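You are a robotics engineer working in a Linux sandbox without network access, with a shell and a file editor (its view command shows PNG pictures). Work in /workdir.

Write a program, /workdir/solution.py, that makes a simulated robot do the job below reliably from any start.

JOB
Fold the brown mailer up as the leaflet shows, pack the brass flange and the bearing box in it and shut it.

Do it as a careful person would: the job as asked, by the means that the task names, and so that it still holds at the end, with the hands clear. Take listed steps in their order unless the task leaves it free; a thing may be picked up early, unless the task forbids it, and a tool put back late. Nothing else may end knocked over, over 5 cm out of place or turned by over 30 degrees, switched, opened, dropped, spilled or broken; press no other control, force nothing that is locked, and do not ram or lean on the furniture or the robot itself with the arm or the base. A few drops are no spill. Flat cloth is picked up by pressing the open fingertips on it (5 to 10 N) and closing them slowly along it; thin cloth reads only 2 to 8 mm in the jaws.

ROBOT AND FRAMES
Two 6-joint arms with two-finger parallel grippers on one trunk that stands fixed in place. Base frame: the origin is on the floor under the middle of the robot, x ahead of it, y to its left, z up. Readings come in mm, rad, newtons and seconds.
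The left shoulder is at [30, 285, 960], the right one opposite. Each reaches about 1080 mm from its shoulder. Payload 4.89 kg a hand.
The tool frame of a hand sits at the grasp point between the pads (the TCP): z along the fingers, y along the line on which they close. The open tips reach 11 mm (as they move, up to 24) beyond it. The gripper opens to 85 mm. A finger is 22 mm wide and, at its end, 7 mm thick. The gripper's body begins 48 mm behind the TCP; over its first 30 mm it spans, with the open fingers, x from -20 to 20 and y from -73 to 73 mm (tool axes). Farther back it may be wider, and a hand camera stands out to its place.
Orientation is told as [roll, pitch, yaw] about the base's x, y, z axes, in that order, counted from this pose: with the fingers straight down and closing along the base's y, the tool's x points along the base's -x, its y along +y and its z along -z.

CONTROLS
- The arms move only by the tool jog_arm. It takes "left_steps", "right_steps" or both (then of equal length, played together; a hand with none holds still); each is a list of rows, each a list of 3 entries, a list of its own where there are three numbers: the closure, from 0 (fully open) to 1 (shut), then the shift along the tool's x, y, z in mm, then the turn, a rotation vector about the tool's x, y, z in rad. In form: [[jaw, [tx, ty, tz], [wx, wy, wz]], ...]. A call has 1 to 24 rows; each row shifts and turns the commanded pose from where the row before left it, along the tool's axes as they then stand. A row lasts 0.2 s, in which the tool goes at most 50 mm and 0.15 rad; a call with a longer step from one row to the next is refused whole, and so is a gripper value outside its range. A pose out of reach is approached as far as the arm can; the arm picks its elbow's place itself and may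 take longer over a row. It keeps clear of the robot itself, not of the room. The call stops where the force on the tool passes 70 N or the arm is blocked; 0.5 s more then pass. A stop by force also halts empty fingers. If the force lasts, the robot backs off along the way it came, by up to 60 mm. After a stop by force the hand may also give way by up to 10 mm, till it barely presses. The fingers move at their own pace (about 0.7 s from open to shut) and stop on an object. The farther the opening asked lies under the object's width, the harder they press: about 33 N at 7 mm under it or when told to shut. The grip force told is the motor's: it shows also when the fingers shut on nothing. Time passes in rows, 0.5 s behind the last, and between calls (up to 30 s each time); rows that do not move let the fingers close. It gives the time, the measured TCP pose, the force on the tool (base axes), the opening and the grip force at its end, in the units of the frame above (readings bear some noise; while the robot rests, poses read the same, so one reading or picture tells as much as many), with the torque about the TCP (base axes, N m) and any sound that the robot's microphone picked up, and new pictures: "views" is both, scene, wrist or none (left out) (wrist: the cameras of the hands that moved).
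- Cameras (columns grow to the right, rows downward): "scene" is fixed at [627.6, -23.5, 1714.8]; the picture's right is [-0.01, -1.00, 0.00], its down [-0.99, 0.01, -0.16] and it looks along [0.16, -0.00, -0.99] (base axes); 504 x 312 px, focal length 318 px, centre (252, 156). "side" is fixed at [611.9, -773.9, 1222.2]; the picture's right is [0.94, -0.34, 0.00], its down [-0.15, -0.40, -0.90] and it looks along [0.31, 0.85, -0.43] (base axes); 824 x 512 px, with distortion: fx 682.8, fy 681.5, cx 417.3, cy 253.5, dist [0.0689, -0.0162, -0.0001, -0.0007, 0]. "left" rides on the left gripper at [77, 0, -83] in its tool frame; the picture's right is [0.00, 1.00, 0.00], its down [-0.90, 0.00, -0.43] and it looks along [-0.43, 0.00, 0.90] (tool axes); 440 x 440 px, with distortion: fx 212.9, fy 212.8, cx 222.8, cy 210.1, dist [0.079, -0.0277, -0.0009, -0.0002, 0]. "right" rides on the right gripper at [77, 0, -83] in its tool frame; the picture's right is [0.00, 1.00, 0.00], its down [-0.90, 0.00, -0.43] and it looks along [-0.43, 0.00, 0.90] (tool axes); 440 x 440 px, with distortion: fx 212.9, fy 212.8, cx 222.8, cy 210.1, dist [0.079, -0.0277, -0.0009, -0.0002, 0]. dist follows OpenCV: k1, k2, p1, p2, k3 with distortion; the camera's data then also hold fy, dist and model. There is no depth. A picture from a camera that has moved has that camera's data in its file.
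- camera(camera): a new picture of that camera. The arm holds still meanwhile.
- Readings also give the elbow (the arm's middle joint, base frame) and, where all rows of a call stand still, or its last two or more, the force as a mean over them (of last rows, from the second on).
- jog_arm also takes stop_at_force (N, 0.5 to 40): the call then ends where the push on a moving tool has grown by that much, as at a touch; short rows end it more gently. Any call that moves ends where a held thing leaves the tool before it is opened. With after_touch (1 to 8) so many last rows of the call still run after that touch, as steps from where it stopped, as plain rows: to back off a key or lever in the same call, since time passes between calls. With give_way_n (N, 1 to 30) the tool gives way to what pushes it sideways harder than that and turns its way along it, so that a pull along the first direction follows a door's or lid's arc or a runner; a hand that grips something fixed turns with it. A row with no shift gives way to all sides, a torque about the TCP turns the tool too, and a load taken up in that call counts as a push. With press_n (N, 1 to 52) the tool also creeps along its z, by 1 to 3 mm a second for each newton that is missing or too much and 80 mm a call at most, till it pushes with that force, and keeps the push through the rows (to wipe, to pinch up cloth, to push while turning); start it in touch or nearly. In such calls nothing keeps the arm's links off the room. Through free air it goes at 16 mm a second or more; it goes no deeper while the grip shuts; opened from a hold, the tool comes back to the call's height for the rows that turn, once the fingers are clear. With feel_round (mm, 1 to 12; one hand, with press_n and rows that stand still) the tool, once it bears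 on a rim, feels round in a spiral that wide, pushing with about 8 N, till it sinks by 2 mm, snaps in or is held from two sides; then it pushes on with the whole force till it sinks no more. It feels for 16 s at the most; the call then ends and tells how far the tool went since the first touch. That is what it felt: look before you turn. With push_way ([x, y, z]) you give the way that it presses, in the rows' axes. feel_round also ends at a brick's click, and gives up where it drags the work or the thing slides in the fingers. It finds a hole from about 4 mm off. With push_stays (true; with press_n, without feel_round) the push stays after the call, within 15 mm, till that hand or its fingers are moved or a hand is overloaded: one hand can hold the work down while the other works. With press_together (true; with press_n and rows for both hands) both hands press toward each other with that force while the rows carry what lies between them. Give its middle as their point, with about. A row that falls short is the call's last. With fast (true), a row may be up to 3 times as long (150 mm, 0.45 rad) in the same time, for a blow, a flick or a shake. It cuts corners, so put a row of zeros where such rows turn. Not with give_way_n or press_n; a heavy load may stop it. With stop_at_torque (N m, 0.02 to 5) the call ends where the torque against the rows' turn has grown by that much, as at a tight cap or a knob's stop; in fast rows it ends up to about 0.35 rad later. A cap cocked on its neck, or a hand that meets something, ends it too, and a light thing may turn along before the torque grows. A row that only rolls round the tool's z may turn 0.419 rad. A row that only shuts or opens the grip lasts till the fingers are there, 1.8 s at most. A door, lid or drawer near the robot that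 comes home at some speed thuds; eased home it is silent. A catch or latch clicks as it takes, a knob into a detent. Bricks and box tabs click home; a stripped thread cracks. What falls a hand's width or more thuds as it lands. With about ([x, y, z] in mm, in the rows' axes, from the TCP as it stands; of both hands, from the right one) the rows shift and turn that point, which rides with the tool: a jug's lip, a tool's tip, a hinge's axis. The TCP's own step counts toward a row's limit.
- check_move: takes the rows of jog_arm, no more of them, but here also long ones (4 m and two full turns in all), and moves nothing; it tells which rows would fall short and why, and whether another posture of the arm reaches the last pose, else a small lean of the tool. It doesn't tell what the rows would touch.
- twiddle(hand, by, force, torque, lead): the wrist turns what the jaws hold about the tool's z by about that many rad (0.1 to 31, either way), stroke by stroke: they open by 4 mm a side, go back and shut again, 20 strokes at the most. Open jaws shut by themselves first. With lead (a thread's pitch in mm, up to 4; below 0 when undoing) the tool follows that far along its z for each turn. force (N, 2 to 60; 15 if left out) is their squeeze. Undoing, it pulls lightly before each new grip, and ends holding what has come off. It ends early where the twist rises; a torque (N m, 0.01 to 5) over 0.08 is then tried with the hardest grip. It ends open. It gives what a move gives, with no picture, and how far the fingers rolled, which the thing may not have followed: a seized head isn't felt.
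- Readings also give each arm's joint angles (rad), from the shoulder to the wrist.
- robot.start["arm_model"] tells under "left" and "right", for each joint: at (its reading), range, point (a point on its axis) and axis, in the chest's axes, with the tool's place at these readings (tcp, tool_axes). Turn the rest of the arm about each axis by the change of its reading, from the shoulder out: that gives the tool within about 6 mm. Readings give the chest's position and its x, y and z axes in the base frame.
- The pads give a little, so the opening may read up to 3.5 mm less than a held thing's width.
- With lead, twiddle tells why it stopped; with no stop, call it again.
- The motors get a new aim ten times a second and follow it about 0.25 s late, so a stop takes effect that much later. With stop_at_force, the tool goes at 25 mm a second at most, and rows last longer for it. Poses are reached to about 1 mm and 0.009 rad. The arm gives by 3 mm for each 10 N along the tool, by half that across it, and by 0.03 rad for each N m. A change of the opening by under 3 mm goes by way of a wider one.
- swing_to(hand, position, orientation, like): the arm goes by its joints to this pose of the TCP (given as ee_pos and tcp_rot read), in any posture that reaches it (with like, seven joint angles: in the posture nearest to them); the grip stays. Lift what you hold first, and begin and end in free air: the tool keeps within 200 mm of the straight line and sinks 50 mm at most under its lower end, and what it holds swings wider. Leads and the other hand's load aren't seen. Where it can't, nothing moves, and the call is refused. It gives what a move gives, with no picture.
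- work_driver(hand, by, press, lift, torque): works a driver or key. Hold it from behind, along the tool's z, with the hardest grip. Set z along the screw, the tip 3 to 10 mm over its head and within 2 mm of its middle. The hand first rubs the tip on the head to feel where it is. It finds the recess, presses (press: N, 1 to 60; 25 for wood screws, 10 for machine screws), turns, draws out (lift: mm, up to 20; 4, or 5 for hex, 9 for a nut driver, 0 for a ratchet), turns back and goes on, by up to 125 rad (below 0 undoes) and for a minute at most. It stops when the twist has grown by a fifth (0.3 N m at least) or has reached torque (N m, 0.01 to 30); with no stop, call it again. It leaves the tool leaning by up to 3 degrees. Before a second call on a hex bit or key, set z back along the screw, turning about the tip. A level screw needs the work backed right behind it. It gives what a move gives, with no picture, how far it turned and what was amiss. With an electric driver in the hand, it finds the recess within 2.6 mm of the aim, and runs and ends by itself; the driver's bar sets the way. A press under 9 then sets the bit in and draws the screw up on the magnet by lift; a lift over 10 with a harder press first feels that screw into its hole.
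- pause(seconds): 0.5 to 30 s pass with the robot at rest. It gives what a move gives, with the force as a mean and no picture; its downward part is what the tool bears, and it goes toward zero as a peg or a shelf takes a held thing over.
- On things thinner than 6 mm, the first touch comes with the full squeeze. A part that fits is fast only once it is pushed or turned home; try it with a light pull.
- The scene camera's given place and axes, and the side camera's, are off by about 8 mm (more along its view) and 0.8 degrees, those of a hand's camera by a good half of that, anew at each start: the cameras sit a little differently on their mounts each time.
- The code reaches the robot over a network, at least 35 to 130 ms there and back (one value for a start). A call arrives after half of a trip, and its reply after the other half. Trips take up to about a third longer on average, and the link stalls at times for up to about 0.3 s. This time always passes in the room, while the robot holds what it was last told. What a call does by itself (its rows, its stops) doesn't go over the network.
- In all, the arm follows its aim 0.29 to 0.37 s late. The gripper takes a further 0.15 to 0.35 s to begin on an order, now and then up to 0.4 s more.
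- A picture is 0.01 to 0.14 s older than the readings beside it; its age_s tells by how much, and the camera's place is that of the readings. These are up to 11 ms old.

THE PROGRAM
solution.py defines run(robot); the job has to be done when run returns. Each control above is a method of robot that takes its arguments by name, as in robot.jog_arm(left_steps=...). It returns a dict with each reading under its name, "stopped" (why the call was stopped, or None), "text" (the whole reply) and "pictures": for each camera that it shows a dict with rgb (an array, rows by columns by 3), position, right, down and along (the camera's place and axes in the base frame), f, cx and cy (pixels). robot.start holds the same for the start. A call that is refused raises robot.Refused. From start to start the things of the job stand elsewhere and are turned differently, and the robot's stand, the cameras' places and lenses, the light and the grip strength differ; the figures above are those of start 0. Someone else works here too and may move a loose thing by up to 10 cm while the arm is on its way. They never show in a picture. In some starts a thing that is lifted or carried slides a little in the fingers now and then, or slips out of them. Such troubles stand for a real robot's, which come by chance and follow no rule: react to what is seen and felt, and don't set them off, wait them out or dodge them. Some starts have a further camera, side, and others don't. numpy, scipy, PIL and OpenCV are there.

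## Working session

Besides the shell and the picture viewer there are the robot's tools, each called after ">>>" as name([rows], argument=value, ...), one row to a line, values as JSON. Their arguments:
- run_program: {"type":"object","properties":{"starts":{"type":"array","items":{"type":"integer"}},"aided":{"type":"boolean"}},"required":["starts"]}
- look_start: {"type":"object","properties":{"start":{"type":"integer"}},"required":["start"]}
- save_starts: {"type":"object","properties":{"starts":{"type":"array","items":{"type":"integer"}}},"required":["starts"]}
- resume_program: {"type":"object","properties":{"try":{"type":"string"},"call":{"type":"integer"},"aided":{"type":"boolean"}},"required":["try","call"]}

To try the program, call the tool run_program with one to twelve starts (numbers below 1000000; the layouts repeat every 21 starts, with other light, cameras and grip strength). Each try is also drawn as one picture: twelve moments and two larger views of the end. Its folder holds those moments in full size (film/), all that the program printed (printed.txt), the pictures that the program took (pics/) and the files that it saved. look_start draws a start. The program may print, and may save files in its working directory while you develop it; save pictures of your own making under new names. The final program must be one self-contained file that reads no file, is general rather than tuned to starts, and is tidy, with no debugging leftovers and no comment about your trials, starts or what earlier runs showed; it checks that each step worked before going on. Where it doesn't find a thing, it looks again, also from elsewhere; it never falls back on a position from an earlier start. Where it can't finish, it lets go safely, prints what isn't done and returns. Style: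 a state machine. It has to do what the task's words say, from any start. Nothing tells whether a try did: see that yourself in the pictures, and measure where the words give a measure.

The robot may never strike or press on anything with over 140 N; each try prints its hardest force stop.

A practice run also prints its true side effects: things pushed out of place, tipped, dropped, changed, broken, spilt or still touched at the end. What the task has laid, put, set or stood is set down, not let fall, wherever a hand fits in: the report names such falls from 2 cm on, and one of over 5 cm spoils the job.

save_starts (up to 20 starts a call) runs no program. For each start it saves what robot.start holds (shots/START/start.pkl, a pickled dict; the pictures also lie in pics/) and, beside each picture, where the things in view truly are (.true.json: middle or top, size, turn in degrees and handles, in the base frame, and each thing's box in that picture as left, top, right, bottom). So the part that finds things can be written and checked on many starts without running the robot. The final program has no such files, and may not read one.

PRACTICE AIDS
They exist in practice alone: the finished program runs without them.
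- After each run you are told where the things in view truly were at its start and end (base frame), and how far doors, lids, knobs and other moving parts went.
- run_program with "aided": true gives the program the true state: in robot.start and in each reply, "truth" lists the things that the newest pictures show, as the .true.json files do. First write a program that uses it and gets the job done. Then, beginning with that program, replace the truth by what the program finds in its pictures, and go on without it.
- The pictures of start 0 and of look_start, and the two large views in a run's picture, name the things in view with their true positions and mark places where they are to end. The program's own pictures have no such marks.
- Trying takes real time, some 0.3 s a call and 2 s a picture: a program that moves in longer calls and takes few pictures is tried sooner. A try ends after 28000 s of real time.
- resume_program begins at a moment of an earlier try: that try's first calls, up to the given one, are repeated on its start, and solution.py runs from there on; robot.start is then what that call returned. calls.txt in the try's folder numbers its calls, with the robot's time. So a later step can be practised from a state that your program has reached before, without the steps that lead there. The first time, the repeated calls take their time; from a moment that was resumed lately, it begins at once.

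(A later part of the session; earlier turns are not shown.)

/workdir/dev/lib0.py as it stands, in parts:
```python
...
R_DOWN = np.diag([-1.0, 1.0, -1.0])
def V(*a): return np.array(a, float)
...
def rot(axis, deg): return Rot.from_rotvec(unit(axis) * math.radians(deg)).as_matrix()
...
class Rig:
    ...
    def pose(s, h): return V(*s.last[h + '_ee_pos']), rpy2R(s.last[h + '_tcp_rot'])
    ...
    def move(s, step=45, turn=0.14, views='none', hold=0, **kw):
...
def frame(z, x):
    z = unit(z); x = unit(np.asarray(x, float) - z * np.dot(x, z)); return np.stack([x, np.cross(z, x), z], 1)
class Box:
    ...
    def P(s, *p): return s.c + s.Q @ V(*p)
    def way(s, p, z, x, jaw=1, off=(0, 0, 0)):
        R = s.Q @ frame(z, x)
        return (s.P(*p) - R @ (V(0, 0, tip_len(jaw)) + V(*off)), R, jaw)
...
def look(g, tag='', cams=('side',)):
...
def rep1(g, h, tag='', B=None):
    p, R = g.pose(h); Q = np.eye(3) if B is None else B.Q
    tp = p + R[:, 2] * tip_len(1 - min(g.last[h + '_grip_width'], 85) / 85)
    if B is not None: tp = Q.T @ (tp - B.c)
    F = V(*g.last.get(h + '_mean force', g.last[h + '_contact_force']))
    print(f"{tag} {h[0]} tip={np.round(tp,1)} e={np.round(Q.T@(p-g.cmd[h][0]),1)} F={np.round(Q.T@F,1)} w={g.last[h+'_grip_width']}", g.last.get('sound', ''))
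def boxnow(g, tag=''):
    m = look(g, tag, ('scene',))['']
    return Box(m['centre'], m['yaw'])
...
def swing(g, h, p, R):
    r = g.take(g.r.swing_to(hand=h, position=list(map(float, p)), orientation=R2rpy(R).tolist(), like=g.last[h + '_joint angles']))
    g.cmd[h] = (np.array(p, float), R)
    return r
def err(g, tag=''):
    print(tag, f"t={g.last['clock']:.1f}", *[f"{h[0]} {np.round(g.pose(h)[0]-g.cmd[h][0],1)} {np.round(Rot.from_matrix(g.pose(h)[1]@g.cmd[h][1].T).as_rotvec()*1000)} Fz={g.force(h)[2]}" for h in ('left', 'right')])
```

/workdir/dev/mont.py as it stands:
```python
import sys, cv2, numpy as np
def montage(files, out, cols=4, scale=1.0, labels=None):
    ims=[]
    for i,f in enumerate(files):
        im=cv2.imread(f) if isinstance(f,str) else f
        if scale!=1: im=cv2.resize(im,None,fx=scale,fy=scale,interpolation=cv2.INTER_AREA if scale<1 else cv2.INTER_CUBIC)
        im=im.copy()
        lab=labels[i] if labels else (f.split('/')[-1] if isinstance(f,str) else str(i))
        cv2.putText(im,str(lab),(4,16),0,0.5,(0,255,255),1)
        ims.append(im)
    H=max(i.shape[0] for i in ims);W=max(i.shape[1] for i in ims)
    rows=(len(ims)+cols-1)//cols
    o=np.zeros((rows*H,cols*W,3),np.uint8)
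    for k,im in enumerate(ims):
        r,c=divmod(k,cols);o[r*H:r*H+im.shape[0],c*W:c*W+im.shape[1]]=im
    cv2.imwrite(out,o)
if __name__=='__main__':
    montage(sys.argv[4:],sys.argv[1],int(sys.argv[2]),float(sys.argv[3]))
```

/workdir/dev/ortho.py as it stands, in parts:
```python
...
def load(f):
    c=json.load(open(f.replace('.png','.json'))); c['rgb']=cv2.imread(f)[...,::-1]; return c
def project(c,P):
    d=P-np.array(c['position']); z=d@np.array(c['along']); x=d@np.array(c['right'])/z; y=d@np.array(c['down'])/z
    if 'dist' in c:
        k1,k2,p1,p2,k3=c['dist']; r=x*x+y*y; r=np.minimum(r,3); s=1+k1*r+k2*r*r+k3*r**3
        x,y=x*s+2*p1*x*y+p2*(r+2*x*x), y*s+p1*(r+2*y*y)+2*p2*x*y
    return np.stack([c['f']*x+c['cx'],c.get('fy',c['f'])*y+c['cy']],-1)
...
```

View /workdir/view/a.png

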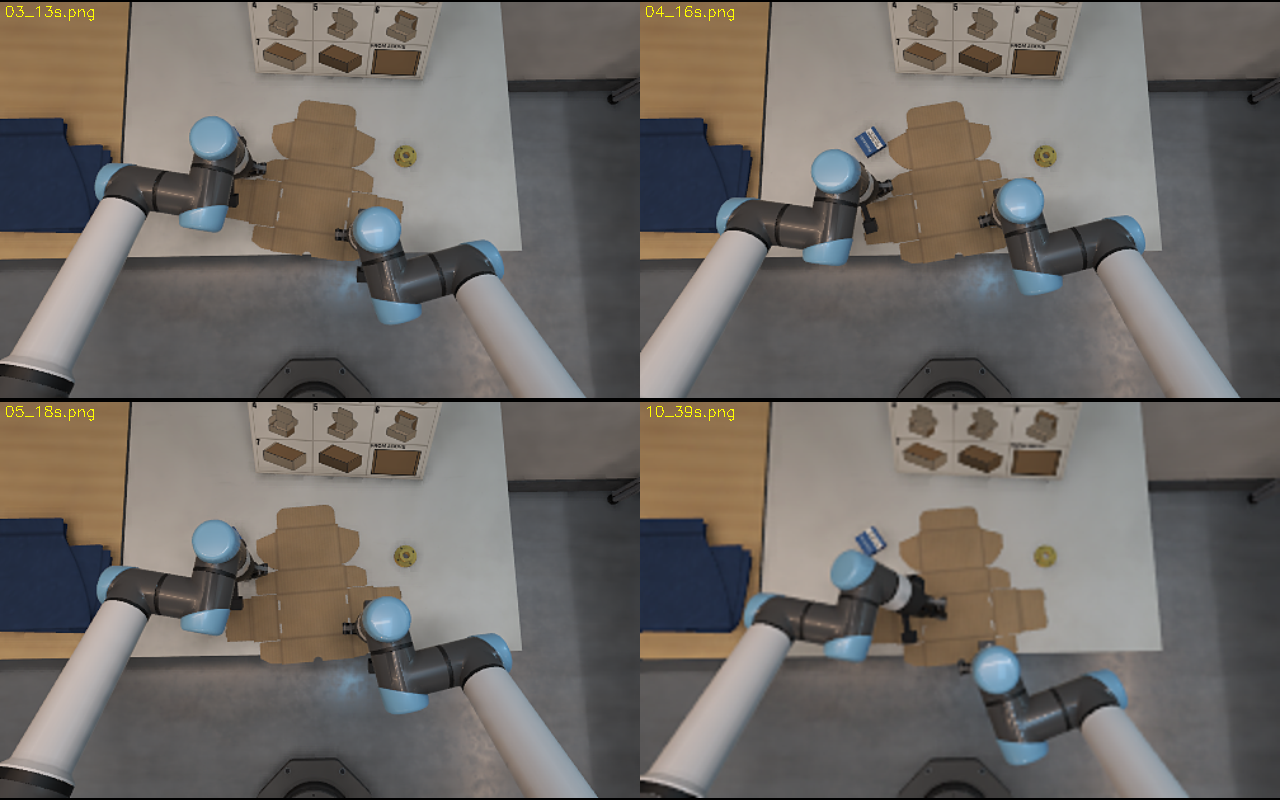

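```bash
cd /workdir; cat > dev/e7.py <<'E'
def run(robot):
    g = Rig(robot)
    B = boxnow(g)
    swing(g, 'left', V(600, 200, 900), R_DOWN)
    swing(g, 'right', V(600, -250, 900), R_DOWN)
    def cage(B, s, gap, z):
        return B.way((s * (134.5 + 7 + gap), s * (-55.5 - 11 - gap), z), (0, 0, -1), (0, -1, 0))
    def both(B, gap, z): return dict(left=[cage(B, -1, gap, z)], right=[cage(B, 1, gap, z)])
    g.move(**both(B, 12, 60)); g.move(**both(B, 12, 6))
    g.move(**both(B, 12, 0), step=3); err(g, 'down')
    g.move(**both(B, 1, 0), step=4); err(g, 'in'); B0 = B
    for d in ((0, 15, 0), (0, 30, 0), (0, 0, 0), (0, -15, 0), (15, -15, 0), (0, -15, 0), (0, 0, -16), (-10, 0, -16)):
        B2 = Box(B0.c + V(d[0], d[1], 0), B0.yaw + d[2])
        g.move(**both(B2, 1, 0), step=5, turn=0.03); err(g, 'moved'); boxnow(g, str((B2.c, B2.yaw)))
    g.move(**both(B2, 10, 0.5), step=5); g.move(**both(B2, 10, 70))
    B = boxnow(g)
    zl = (0.6, -0.3, -1)
    g.move(left=[B.way((-30, 0, 60), zl, (0, -1, 0)), B.way((-30, 0, 12), zl, (0, -1, 0))])
    g.move(left=[B.way((-32, 2, -8), zl, (0, -1, 0))], step=3, hold=3); rep1(g, 'left', 'hold', B)
    w = lambda y, z: B.way((55, y, z), (0, 0, -1), (0, -1, 0), off=(-11, 0, 0))
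    def arc(a, pen):
        t = math.radians(a)
        return w(-54.1 - (59 - pen) * math.cos(t) - 1.5 * math.sin(t), 0.5 + 59 * math.sin(t))
    for pen, da in ((3, 5), (5, 5), (5, 15), (8, 10)):
        g.move(right=[w(-122, 80)]); B = boxnow(g)
        g.move(right=[w(-122, 8)]); g.move(right=[w(-122, 0.5), arc(0, pen)], step=3); rep1(g, 'right', f'pen {pen}', B)
        g.move(right=[arc(a, pen) for a in range(da, 31, da)]); rep1(g, 'right', 'lifted', B)
        if look(g)['front wall']['now'] > 10: break
        g.move(right=[w(-122, 30)])
    else: return
    L = 59
    def arc(a):
        t = math.radians(a)
        if a <= 90: return w(-54.1 - (L - 3) * math.cos(t) - 1.5 * math.sin(t), 1 + L * math.sin(t) - max(0, a - 45) / 45 * 12)
        return w(-54.1 - 46 * math.cos(t) - 1.5 * math.sin(t), 1.5 + 46 * math.sin(t) - 1.5 * math.cos(t))
    g.move(right=[arc(a) for a in range(35, 91, 5)]); rep1(g, 'right', 'a=90', B)
    for top in (90, 105, 120, 135):
        g.move(right=[arc(a) for a in range(90, top + 1, 5)], step=5, hold=3); rep1(g, 'right', f'a={top}', B); look(g, 'held')
        g.move(right=[arc(a) for a in range(top, 89, -5)] + [w(-100, 47)], step=5, hold=3); look(g, 'free')
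    robot.pause(seconds=30); look(g, 'later')
E
cat dev/lib0.py dev/e7.py > solution.py
```

```text
(no output)
```

>>> run_program(starts=[8], aided=true)

```text
start 8: the program ran to its end; ended at 62 s after 56 calls; force stops 0; side effects: sp mailer is still touched; picture: runs/008_start8/film.png
truly, at the start (base frame, mm): brown mailer middle [761.0, -11.0, 741.0], turned -74.0 degrees; brass flange middle [670.0, -281.0, 748.0], turned 34.0 degrees; brown mailer inside top [765.0, -9.0, 743.0], turned -74.0 degrees; bearing box middle [901.0, 258.0, 749.0], turned 98.0 degrees; brown mailer left inner wall middle [710.0, 165.0, 741.0], turned to 0.0 degrees (shut 90.0, open 0.0); brown mailer left wall top middle [719.0, 134.0, 741.0], turned to 0.0 degrees (shut 90.0, open 0.0); brown mailer left outer wall middle [728.0, 103.0, 741.0], turned to -0.0 degrees (shut 90.0, open 0.0); brown mailer left front ear middle [652.0, 70.0, 741.0], turned to -0.0 degrees (shut 90.0, open 0.0); brown mailer left back ear middle [810.0, 117.0, 741.0], turned to 0.0 degrees (shut 90.0, open 0.0); brown mailer front wall middle [682.0, -34.0, 741.0], turned to 0.0 degrees (shut 90.0, open 0.0); brown mailer left lid wing middle [893.0, 131.0, 741.0], turned to 0.0 degrees (shut 90.0, open 0.0); brown mailer right front ear middle [713.0, -138.0, 741.0], turned to -0.0 degrees (shut 90.0, open 0.0); brown mailer back wall middle [842.0, 13.0, 741.0], turned to -0.0 degrees (shut 90.0, open 0.0); brown mailer right inner wall middle [813.0, -186.0, 741.0], turned to 0.0 degrees (shut 90.0, open 0.0); brown mailer right wall top middle [804.0, -155.0, 741.0], turned to 0.0 degrees (shut 90.0, open 0.0); brown mailer right outer wall middle [795.0, -124.0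, 741.0], turned to -0.0 degrees (shut 90.0, open 0.0)
truly, at the end (base frame, mm): brown mailer middle [758.0, -22.0, 741.0], turned -83.0 degrees; brass flange middle [670.0, -281.0, 748.0], turned 34.0 degrees; brown mailer inside top [762.0, -22.0, 743.0], turned -83.0 degrees; bearing box middle [901.0, 258.0, 749.0], turned 98.0 degrees; brown mailer left outer wall middle [743.0, 95.0, 742.0], turned to 0.6 degrees (shut 90.0, open 0.0); brown mailer back wall middle [841.0, -11.0, 742.0], turned to 0.1 degrees (shut 90.0, open 0.0); brown mailer right front ear middle [691.0, -140.0, 742.0], turned to 0.2 degrees (shut 90.0, open 0.0); brown mailer front wall middle [676.0, -33.0, 741.0], turned to 0.0 degrees (shut 90.0, open 0.0); brown mailer left back ear middle [825.0, 96.0, 742.0], turned to 0.3 degrees (shut 90.0, open 0.0); brown mailer left wall top middle [739.0, 128.0, 742.0], turned to -0.0 degrees (shut 90.0, open 0.0); brown mailer left front ear middle [663.0, 75.0, 742.0], turned to 0.5 degrees (shut 90.0, open 0.0); brown mailer left inner wall middle [734.0, 160.0, 742.0], turned to -0.0 degrees (shut 90.0, open 0.0); brown mailer right outer wall middle [773.0, -139.0, 742.0], turned to 0.2 degrees (shut 90.0, open 0.0); brown mailer lid middle [922.0, -1.0, 742.0], turned to -0.0 degrees (shut 90.0, open 0.0); brown mailer left lid wing middle [910.0, 97.0, 742.0], turned to 0.0 degrees (shut 90.0, open 0.0); brown mailer right back ear middle [853.0, -119.0, 742.0], turned to 0.1 degrees (shut 90.0, open 0.0)
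truly, parts that move: brown mailer left inner wall turns from 90 (shut) to 0 (open) degrees: 0 at the start, 0 to 0 on the way, -0 at the end; brown mailer left wall top turns from 90 (shut) to 0 (open) degrees: 0 at the start, 0 to 0 on the way, -0 at the end; brown mailer left outer wall turns from 90 (shut) to 0 (open) degrees: -0 at the start, -0 to 0.9 on the way, 0.6 at the end; brown mailer left front ear turns from 90 (shut) to 0 (open) degrees: -0 at the start, -0 to 0.5 on the way, 0.5 at the end; brown mailer left back ear turns from 90 (shut) to 0 (open) degrees: 0 at the start, 0 to 0.3 on the way, 0.3 at the end; brown mailer front wall turns from 90 (shut) to 0 (open) degrees: 0 at the start, -0.1 to 0.8 on the way, 0 at the end; brown mailer left lid wing turns from 90 (shut) to 0 (open) degrees: 0 at the start, 0 to 0 on the way, 0 at the end; brown mailer right front ear turns from 90 (shut) to 0 (open) degrees: -0 at the start, -0.1 to 0.2 on the way, 0.2 at the end
4 r [ 0.5 -0.  -0.2] [-1. -2. -3.] Fz=-0.6
moved t=9.7 l [-0.3 -0.1  0.7] [ 2. -1. -3.] Fz=-0.8 r [-0.3 -0.9 -0.2] [-1. -2. -3.] Fz=-0.6
  (array([761.,   4., 740.]), -74.0) t=10 ([761.0, 1.0, 742.0], -75.0, 0) 
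moved t=11.1 l [0.5 0.4 0.2] [ 2. -1. -3.] Fz=0.4 r [ 0.  -1.   2.5] [-1. -2. -5.] Fz=3.5
  (array([761.,  19., 740.]), -74.0) t=11 ([763.0, 13.0, 742.0], -75.0, 0) 
moved t=13.2 l [ 0.3 -0.6  0.4] [ 2. -1. -3.] Fz=0.0 r [-0.8 -0.6 -0.4] [ 1. -2. -3.] Fz=0.1
  (array([761., -11., 740.]), -74.0) t=13 ([762.0, -10.0, 742.0], -74.0, 0) 
moved t=14.8 l [-0.6  0.9  0.6] [ 2. -1. -3.] Fz=0.2 r [-0.1 -0.7 -0.3] [ 1. -2. -3.] Fz=0.0
  (array([761., -26., 740.]), -74.0) t=15 ([763.0, -23.0, 742.0], -73.0, 0) 
moved t=16.3 l [-0.   0.2 -0.1] [ 2.  1. -3.] Fz=0.0 r [-1.1 -1.1 -0.2] [-2. -1. -3.] Fz=-1.2
  (array([776., -26., 740.]), -74.0) t=16 ([770.0, -28.0, 742.0], -73.0, 0) 
moved t=17.8 l [ 0.1  0.1 -0.2] [ 2. -1. -3.] Fz=-0.3 r [0.6 0.3 2.3] [-1. -3. -3.] Fz=2.4
  (array([761., -26., 740.]), -74.0) t=18 ([765.0, -26.0, 742.0], -73.0, 0) 
moved t=20.8 l [ 0.4 -0.1 -0. ] [3. 3. 5.] Fz=-0.7 r [ 0.4 -0.9  2.4] [-2. -3.  2.] Fz=5.7
  (array([761., -11., 740.]), -90.0) t=21 ([764.0, -16.0, 742.0], -85.0, 0) 
moved t=22.1 l [-0.2 -0.1 -0. ] [3. 3. 5.] Fz=-0.1 r [-0.1  0.2  2.4] [ 0. -5. -0.] Fz=6.9
  (array([751., -11., 740.]), -90.0) t=22 ([756.0, -17.0, 742.0], -86.0, 0) 
   t=25 ([748.0, -25.0, 742.0], -86.0, 0) 
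hold l tip=[-31.2   2.1   5. ] e=[ 0.5  0.2 12.8] F=[ -0.5 -11.8  27.6] w=0.0 
   t=32 ([749.0, -24.0, 741.0], -86.0, 0) 
pen 3 r tip=[  56.2 -123.4    0.2] e=[ 1.1 -2.2 -0.3] F=[ 0.8 -2.8  0.1] w=0.0 
lifted r tip=[  56.4 -114.1   31.1] e=[1.3 0.3 1.1] F=[-0.5 -0.8  0.3] w=0.0 
   t=38 ([750.0, -24.0, 741.0], -86.0, 0) 
   t=40 ([750.0, -24.0, 741.0], -86.0, 0) 
pen 5 r tip=[  56.1 -120.2   -0.1] e=[ 1.  -0.9 -0.6] F=[ 1.5 -6.4  1.2] w=0.0 
lifted r tip=[  55.6 -112.9   30.5] e=[ 0.5 -0.2  0.5] F=[0.  0.4 0.5] w=0.0 
   t=46 ([753.0, -23.0, 741.0], -85.0, 0) 
   t=48 ([753.0, -23.0, 741.0], -85.0, 0) 
pen 5 r tip=[  55.3 -122.4    0.6] e=[ 0.2 -3.   0.1] F=[  4.3 -10.4   2. ] w=0.0 
lifted r tip=[  55.  -112.    32.1] e=[0.  0.6 2.1] F=[ 1.  -0.5 -0.6] w=0.0 
   t=53 ([755.0, -23.0, 741.0], -84.0, 0) 
   t=55 ([755.0, -23.0, 741.0], -84.0, 0) 
pen 8 r tip=[  56.5 -120.    -0. ] e=[ 1.4 -3.7 -0.5] F=[  2.5 -12.1   2.1] w=0.0 
lifted r tip=[  55.2 -110.4   30.1] e=[ 0.2 -0.5  0.1] F=[-0.1  0.2  0. ] w=0.0 
   t=60 ([758.0, -22.0, 741.0], -83.0, 0)
```

```bash
cd /workdir
cat > dev/e8.py <<'E'
def run(robot):
    g = Rig(robot)
    B = boxnow(g)
    swing(g, 'left', V(600, 200, 900), R_DOWN)
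    swing(g, 'right', V(600, -300, 900), R_DOWN)
    # slots
    t = math.radians(35); jaw = 1 - 50 / 85
    def hook(B, x, z): return B.way((x, 0, z), (math.sin(t), 0, -math.cos(t)), (1, 0, 0), jaw, off=(-11, 0, 0))
    def hook(B, x, z): return B.way((x, 0, z), (math.sin(t), 0, -math.cos(t)), (-1, 0, 0), jaw, off=(11, 0, 0))
    g.move(left=[hook(B, -81, 60), hook(B, -81, 10)], hold=2); g.move(left=[hook(B, -81, 1)], step=3, hold=2); rep1(g, 'left', 'slot', B)
    g.move(left=[hook(B, -81, -3)], step=3, hold=2); rep1(g, 'left', 'slot', B)
    print('corner', B.Q.T @ (g.pose('left')[0] - hook(B, -81, 0)[0]))
    B0 = B
    for d in ((0, 30, 0), (30, 30, 0), (0, 0, 0), (0, 0, -20)):
        B2 = Box(B0.c + V(d[0], d[1], 0), B0.yaw + d[2])
        g.move(left=[hook(B2, -81, -3)], step=8, turn=0.05); rep1(g, 'left', 'moved', B2); boxnow(g, str((B2.c, B2.yaw)))
    g.move(left=[hook(B2, -81, 20)]); g.move(left=[hook(B2, -81, 80)])
    B = boxnow(g)
    # two-hand twist
    c = B.P(0, 50, 0)
    def tw(a, z):
        o = {}
        for h, s in (('left', 1), ('right', -1)):
            d = rot([0, 0, 1], a) @ V(0, s, 0); R = frame(V(0, -s * 0.3, -1), (-1, 0, 0))
            o[h] = (c + 85 * d + V(0, 0, z) - R[:, 2] * 24, R, 1)
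        return o
    def go(L, **k): g.move(left=[o['left'] for o in L], right=[o['right'] for o in L], **k)
    go([tw(-30, 70), tw(-30, 12)]); go([tw(-30, -1)], step=4)
    go([tw(a, -1) for a in range(-25, 31, 5)]); err(g, 'twist'); go([tw(30, 20), tw(30, 70)])
    B = boxnow(g)
    zl = (0.6, -0.3, -1)
    g.move(left=[B.way((-40, 0, 60), zl, (0, -1, 0)), B.way((-40, 0, 12), zl, (0, -1, 0))])
    g.move(left=[B.way((-42, 2, -8), zl, (0, -1, 0))], step=3, hold=3); rep1(g, 'left', 'hold', B)
    def w(y, z, tilt=6):
        zz = (0, math.sin(math.radians(tilt)), -math.cos(math.radians(tilt))); R = frame(zz, (1, 0, 0))
        return B.way((60, y, z), zz, (1, 0, 0), 0, off=(0, -42.5 * np.sign(R[1, 1]), 0))
    def arc(a, pen):
        t = math.radians(a)
        return w(-54.1 - (59 - pen) * math.cos(t) - 1.5 * math.sin(t), 0.5 + 59 * math.sin(t))
    for pen, da in ((2, 5), (4, 5), (4, 15), (8, 10)):
        g.move(right=[w(-122, 60)], hold=2); B = boxnow(g)
        g.move(right=[w(-122, 8)]); g.move(right=[w(-122, 0.5), arc(0, pen)], step=3); rep1(g, 'right', f'pen {pen}', B)
        g.move(right=[arc(a, pen) for a in range(da, 31, da)]); rep1(g, 'right', 'lifted', B)
        if look(g)['front wall']['now'] > 10: break
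        g.move(right=[w(-122, 30)])
    else: return
    L = 59
    def arc(a):
        t = math.radians(a)
        if a <= 90: return w(-54.1 - (L - 3) * math.cos(t) - 1.5 * math.sin(t), 1 + L * math.sin(t) - max(0, a - 45) / 45 * 12)
        return w(-54.1 - 46 * math.cos(t) - 1.5 * math.sin(t), 1.5 + 46 * math.sin(t) - 1.5 * math.cos(t))
    g.move(right=[arc(a) for a in range(35, 91, 5)]); rep1(g, 'right', 'a=90', B)
    for top in (90, 105, 120, 135):
        g.move(right=[arc(a) for a in range(90, top + 1, 5)], step=5, hold=3); rep1(g, 'right', f'a={top}', B); look(g, 'held')
        g.move(right=[arc(a) for a in range(top, 89, -5)] + [w(-100, 47)], step=5, hold=3); look(g, 'free')
    robot.pause(seconds=30); look(g, 'later')
E
cat dev/lib0.py dev/e8.py > solution.py
```

```text
(no output)
```

>>> run_program(starts=[8], aided=true)

```text
start 8: the program ran to its end; ended at 70 s after 52 calls; force stops 0; side effects: sp mailer is still touched; picture: runs/009_start8/film.png
truly, at the start (base frame, mm): brown mailer middle [761.0, -11.0, 741.0], turned -74.0 degrees; brass flange middle [670.0, -281.0, 748.0], turned 34.0 degrees; brown mailer inside top [765.0, -9.0, 743.0], turned -74.0 degrees; bearing box middle [901.0, 258.0, 749.0], turned 98.0 degrees; brown mailer left inner wall middle [710.0, 165.0, 741.0], turned to 0.0 degrees (shut 90.0, open 0.0); brown mailer left wall top middle [719.0, 134.0, 741.0], turned to 0.0 degrees (shut 90.0, open 0.0); brown mailer left outer wall middle [728.0, 103.0, 741.0], turned to -0.0 degrees (shut 90.0, open 0.0); brown mailer left front ear middle [652.0, 70.0, 741.0], turned to -0.0 degrees (shut 90.0, open 0.0); brown mailer left back ear middle [810.0, 117.0, 741.0], turned to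 0.0 degrees (shut 90.0, open 0.0); brown mailer front wall middle [682.0, -34.0, 741.0], turned to 0.0 degrees (shut 90.0, open 0.0); brown mailer left lid wing middle [893.0, 131.0, 741.0], turned to 0.0 degrees (shut 90.0, open 0.0); brown mailer right front ear middle [713.0, -138.0, 741.0], turned to -0.0 degrees (shut 90.0, open 0.0); brown mailer back wall middle [842.0, 13.0, 741.0], turned to -0.0 degrees (shut 90.0, open 0.0); brown mailer right inner wall middle [813.0, -186.0, 741.0], turned to 0.0 degrees (shut 90.0, open 0.0); brown mailer right wall top middle [804.0, -155.0, 741.0], turned to 0.0 degrees (shut 90.0, open 0.0); brown mailer right outer wall middle [795.0, -124.0, 741.0], turned to -0.0 degrees (shut 90.0, open 0.0)
truly, at the end (base frame, mm): brown mailer middle [780.0, -25.0, 741.0], turned -50.0 degrees; brass flange middle [670.0, -281.0, 748.0], turned 34.0 degrees; brown mailer inside top [783.0, -22.0, 743.0], turned -50.0 degrees; bearing box middle [901.0, 258.0, 749.0], turned 98.0 degrees; brown mailer right front ear middle [788.0, -161.0, 742.0], turned to 0.0 degrees (shut 90.0, open 0.0); brown mailer left outer wall middle [704.0, 65.0, 742.0], turned to 0.5 degrees (shut 90.0, open 0.0); brown mailer front wall middle [717.0, -78.0, 742.0], turned to 0.0 degrees (shut 90.0, open 0.0); brown mailer back wall middle [844.0, 29.0, 742.0], turned to 0.1 degrees (shut 90.0, open 0.0); brown mailer left back ear middle [773.0, 111.0, 742.0], turned to 0.2 degrees (shut 90.0, open 0.0); brown mailer left wall top middle [683.0, 90.0, 742.0], turned to -0.0 degrees (shut 90.0, open 0.0); brown mailer left front ear middle [647.0, 5.0, 742.0], turned to 0.7 degrees (shut 90.0, open 0.0); brown mailer right outer wall middle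 [857.0, -115.0, 742.0], turned to 0.2 degrees (shut 90.0, open 0.0); brown mailer left inner wall middle [662.0, 115.0, 742.0], turned to -0.0 degrees (shut 90.0, open 0.0); brown mailer right wall top middle [878.0, -140.0, 742.0], turned to 0.0 degrees (shut 90.0, open 0.0); brown mailer right inner wall middle [899.0, -164.0, 742.0], turned to 0.0 degrees (shut 90.0, open 0.0); brown mailer left lid wing middle [843.0, 158.0, 742.0], turned to 0.2 degrees (shut 90.0, open 0.0)
truly, parts that move: brown mailer left inner wall turns from 90 (shut) to 0 (open) degrees: 0 at the start, 0 to 0 on the way, -0 at the end; brown mailer left wall top turns from 90 (shut) to 0 (open) degrees: 0 at the start, 0 to 0 on the way, -0 at the end; brown mailer left outer wall turns from 90 (shut) to 0 (open) degrees: -0 at the start, -0 to 0.5 on the way, 0.5 at the end; brown mailer left front ear turns from 90 (shut) to 0 (open) degrees: -0 at the start, -0 to 0.7 on the way, 0.7 at the end; brown mailer left back ear turns from 90 (shut) to 0 (open) degrees: 0 at the start, 0 to 0.2 on the way, 0.2 at the end; brown mailer front wall turns from 90 (shut) to 0 (open) degrees: 0 at the start, 0 to 1.1 on the way, 0 at the end; brown mailer left lid wing turns from 90 (shut) to 0 (open) degrees: 0 at the start, 0 to 0.2 on the way, 0.2 at the end; brown mailer right front ear turns from 90 (shut) to 0 (open) degrees: -0 at the start, -0 to -0 on the way, 0 at the end
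   t=0 ([761.0, -11.0, 741.0], -74.0, 0) 
slot l tip=[-72.4   1.1   7.6] e=[-0.4  1.   0.3] F=[ 0.  -0.4  2.2] w=50.3 
slot l tip=[-72.9   1.1   6.9] e=[-0.9  1.   3.4] F=[-0.6  0.7  9.5] w=50.7 
corner [-0.91  0.97  0.38]
moved l tip=[-70.4  -1.2   6.8] e=[ 1.5 -1.2  3.4] F=[ 2.8 -0.4  8.3] w=50.5 
  (array([761.,  19., 740.]), -74.0) t=11 ([759.0, 15.0, 741.0], -74.0, 0) 
moved l tip=[-71.5  -3.    6.5] e=[ 0.6 -2.9  3.1] F=[-0.6 -3.1  6. ] w=50.9 
  (array([791.,  19., 740.]), -74.0) t=13 ([780.0, 14.0, 741.0], -74.0, 0) 
moved l tip=[-74.1   4.    7.4] e=[-2.   3.7  3.9] F=[-2.6  4.3 11. ] w=51.3 
  (array([761., -11., 740.]), -74.0) t=15 ([769.0, -6.0, 741.0], -73.0, 0) 
moved l tip=[-70.9  -0.    6.9] e=[1.1 0.  3.4] F=[ 2.6 -3.4 11.8] w=51.3 
  (array([761., -11., 740.]), -94.0) t=18 ([771.0, -8.0, 741.0], -82.0, 0) 
STOPPED stopped in row 1 (left hand): the held thing left the tool; the commanded pose is now the measured one
   t=20 ([771.0, -8.0, 742.0], -82.0, 0) 
twist t=28.5 l [1.8 2.5 4.5] [-6. -7. -0.] Fz=8.8 r [-1.7 -1.2  4.4] [2. 2. 4.] Fz=11.6
   t=30 ([775.0, -29.0, 742.0], -53.0, 0) 
hold l tip=[-39.8   1.2   5.1] e=[ 1.8 -0.7 12.8] F=[-3.1 -9.  27.9] w=0.0 
   t=40 ([775.0, -29.0, 741.0], -53.0, 0) 
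pen 2 r tip=[ 59.1 -69.7   4.6] e=[-0.9 -0.8 -0.3] F=[ 0.1 -1.3  0.9] w=85.4 
lifted r tip=[ 59.4 -60.6  33.6] e=[-0.6  1.3 -0.8] F=[0.7 0.2 0.5] w=85.4 
   t=46 ([775.0, -29.0, 741.0], -53.0, 0) fw=1
   t=48 ([775.0, -29.0, 741.0], -53.0, 0) fw=1
pen 4 r tip=[ 59.5 -68.    4.3] e=[-0.5 -1.1 -0.6] F=[ 0.  -6.3  2.5] w=85.4 
lifted r tip=[ 60.4 -60.7  33.5] e=[ 0.4 -0.4 -0.9] F=[0.2 0.2 1.2] w=85.1 
   t=54 ([776.0, -28.0, 741.0], -52.0, 0) 
   t=56 ([776.0, -28.0, 741.0], -52.0, 0) 
pen 4 r tip=[ 59.6 -69.2   4.1] e=[-0.4 -2.2 -0.8] F=[ 2.1 -8.9  4.7] w=85.4 
lifted r tip=[ 59.3 -59.9  32.1] e=[-0.7  0.3 -2.3] F=[ 0.3 -1.2 -0.3] w=85.3 
   t=61 ([778.0, -27.0, 741.0], -51.0, 0) 
   t=64 ([778.0, -27.0, 741.0], -51.0, 0) 
pen 8 r tip=[ 60.6 -66.2   4.1] e=[ 0.6 -3.2 -0.8] F=[  4.8 -12.5   4.1] w=85.6 
lifted r tip=[ 58.8 -56.9  33.6] e=[-1.2 -0.1 -0.8] F=[1. 1. 0.] w=85.2 
   t=69 ([780.0, -25.0, 741.0], -50.0, 0)
```

```bash
cd /workdir
python3 - <<'E'
import sys,glob; sys.path.insert(0,'dev')
from ortho import *
from mont import montage
ims=[]
for i in range(20):
    c=load(f'shots/{i}/pics/000_scene.png'); s=0.36
    Yy,Xx=np.meshgrid(np.arange(680,-680,-1/s),np.arange(1250,500,-1/s))
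    uv=project(c,np.stack([Xx,Yy,Xx*0+740],-1)).astype(np.float32)
    im=cv2.remap(np.ascontiguousarray(c['rgb'][...,::-1]),uv[...,0],uv[...,1],cv2.INTER_LINEAR)
    for x in (600,650,1000,1100):
        for y in range(-600,601,100): cv2.circle(im,(int((680-y)*s),int((1250-x)*s)),1,(0,0,255) if y else (0,255,0),-1)
    ims.append(im)
montage(ims,'view/a.png',4)
E
```

```text
(no output)
```

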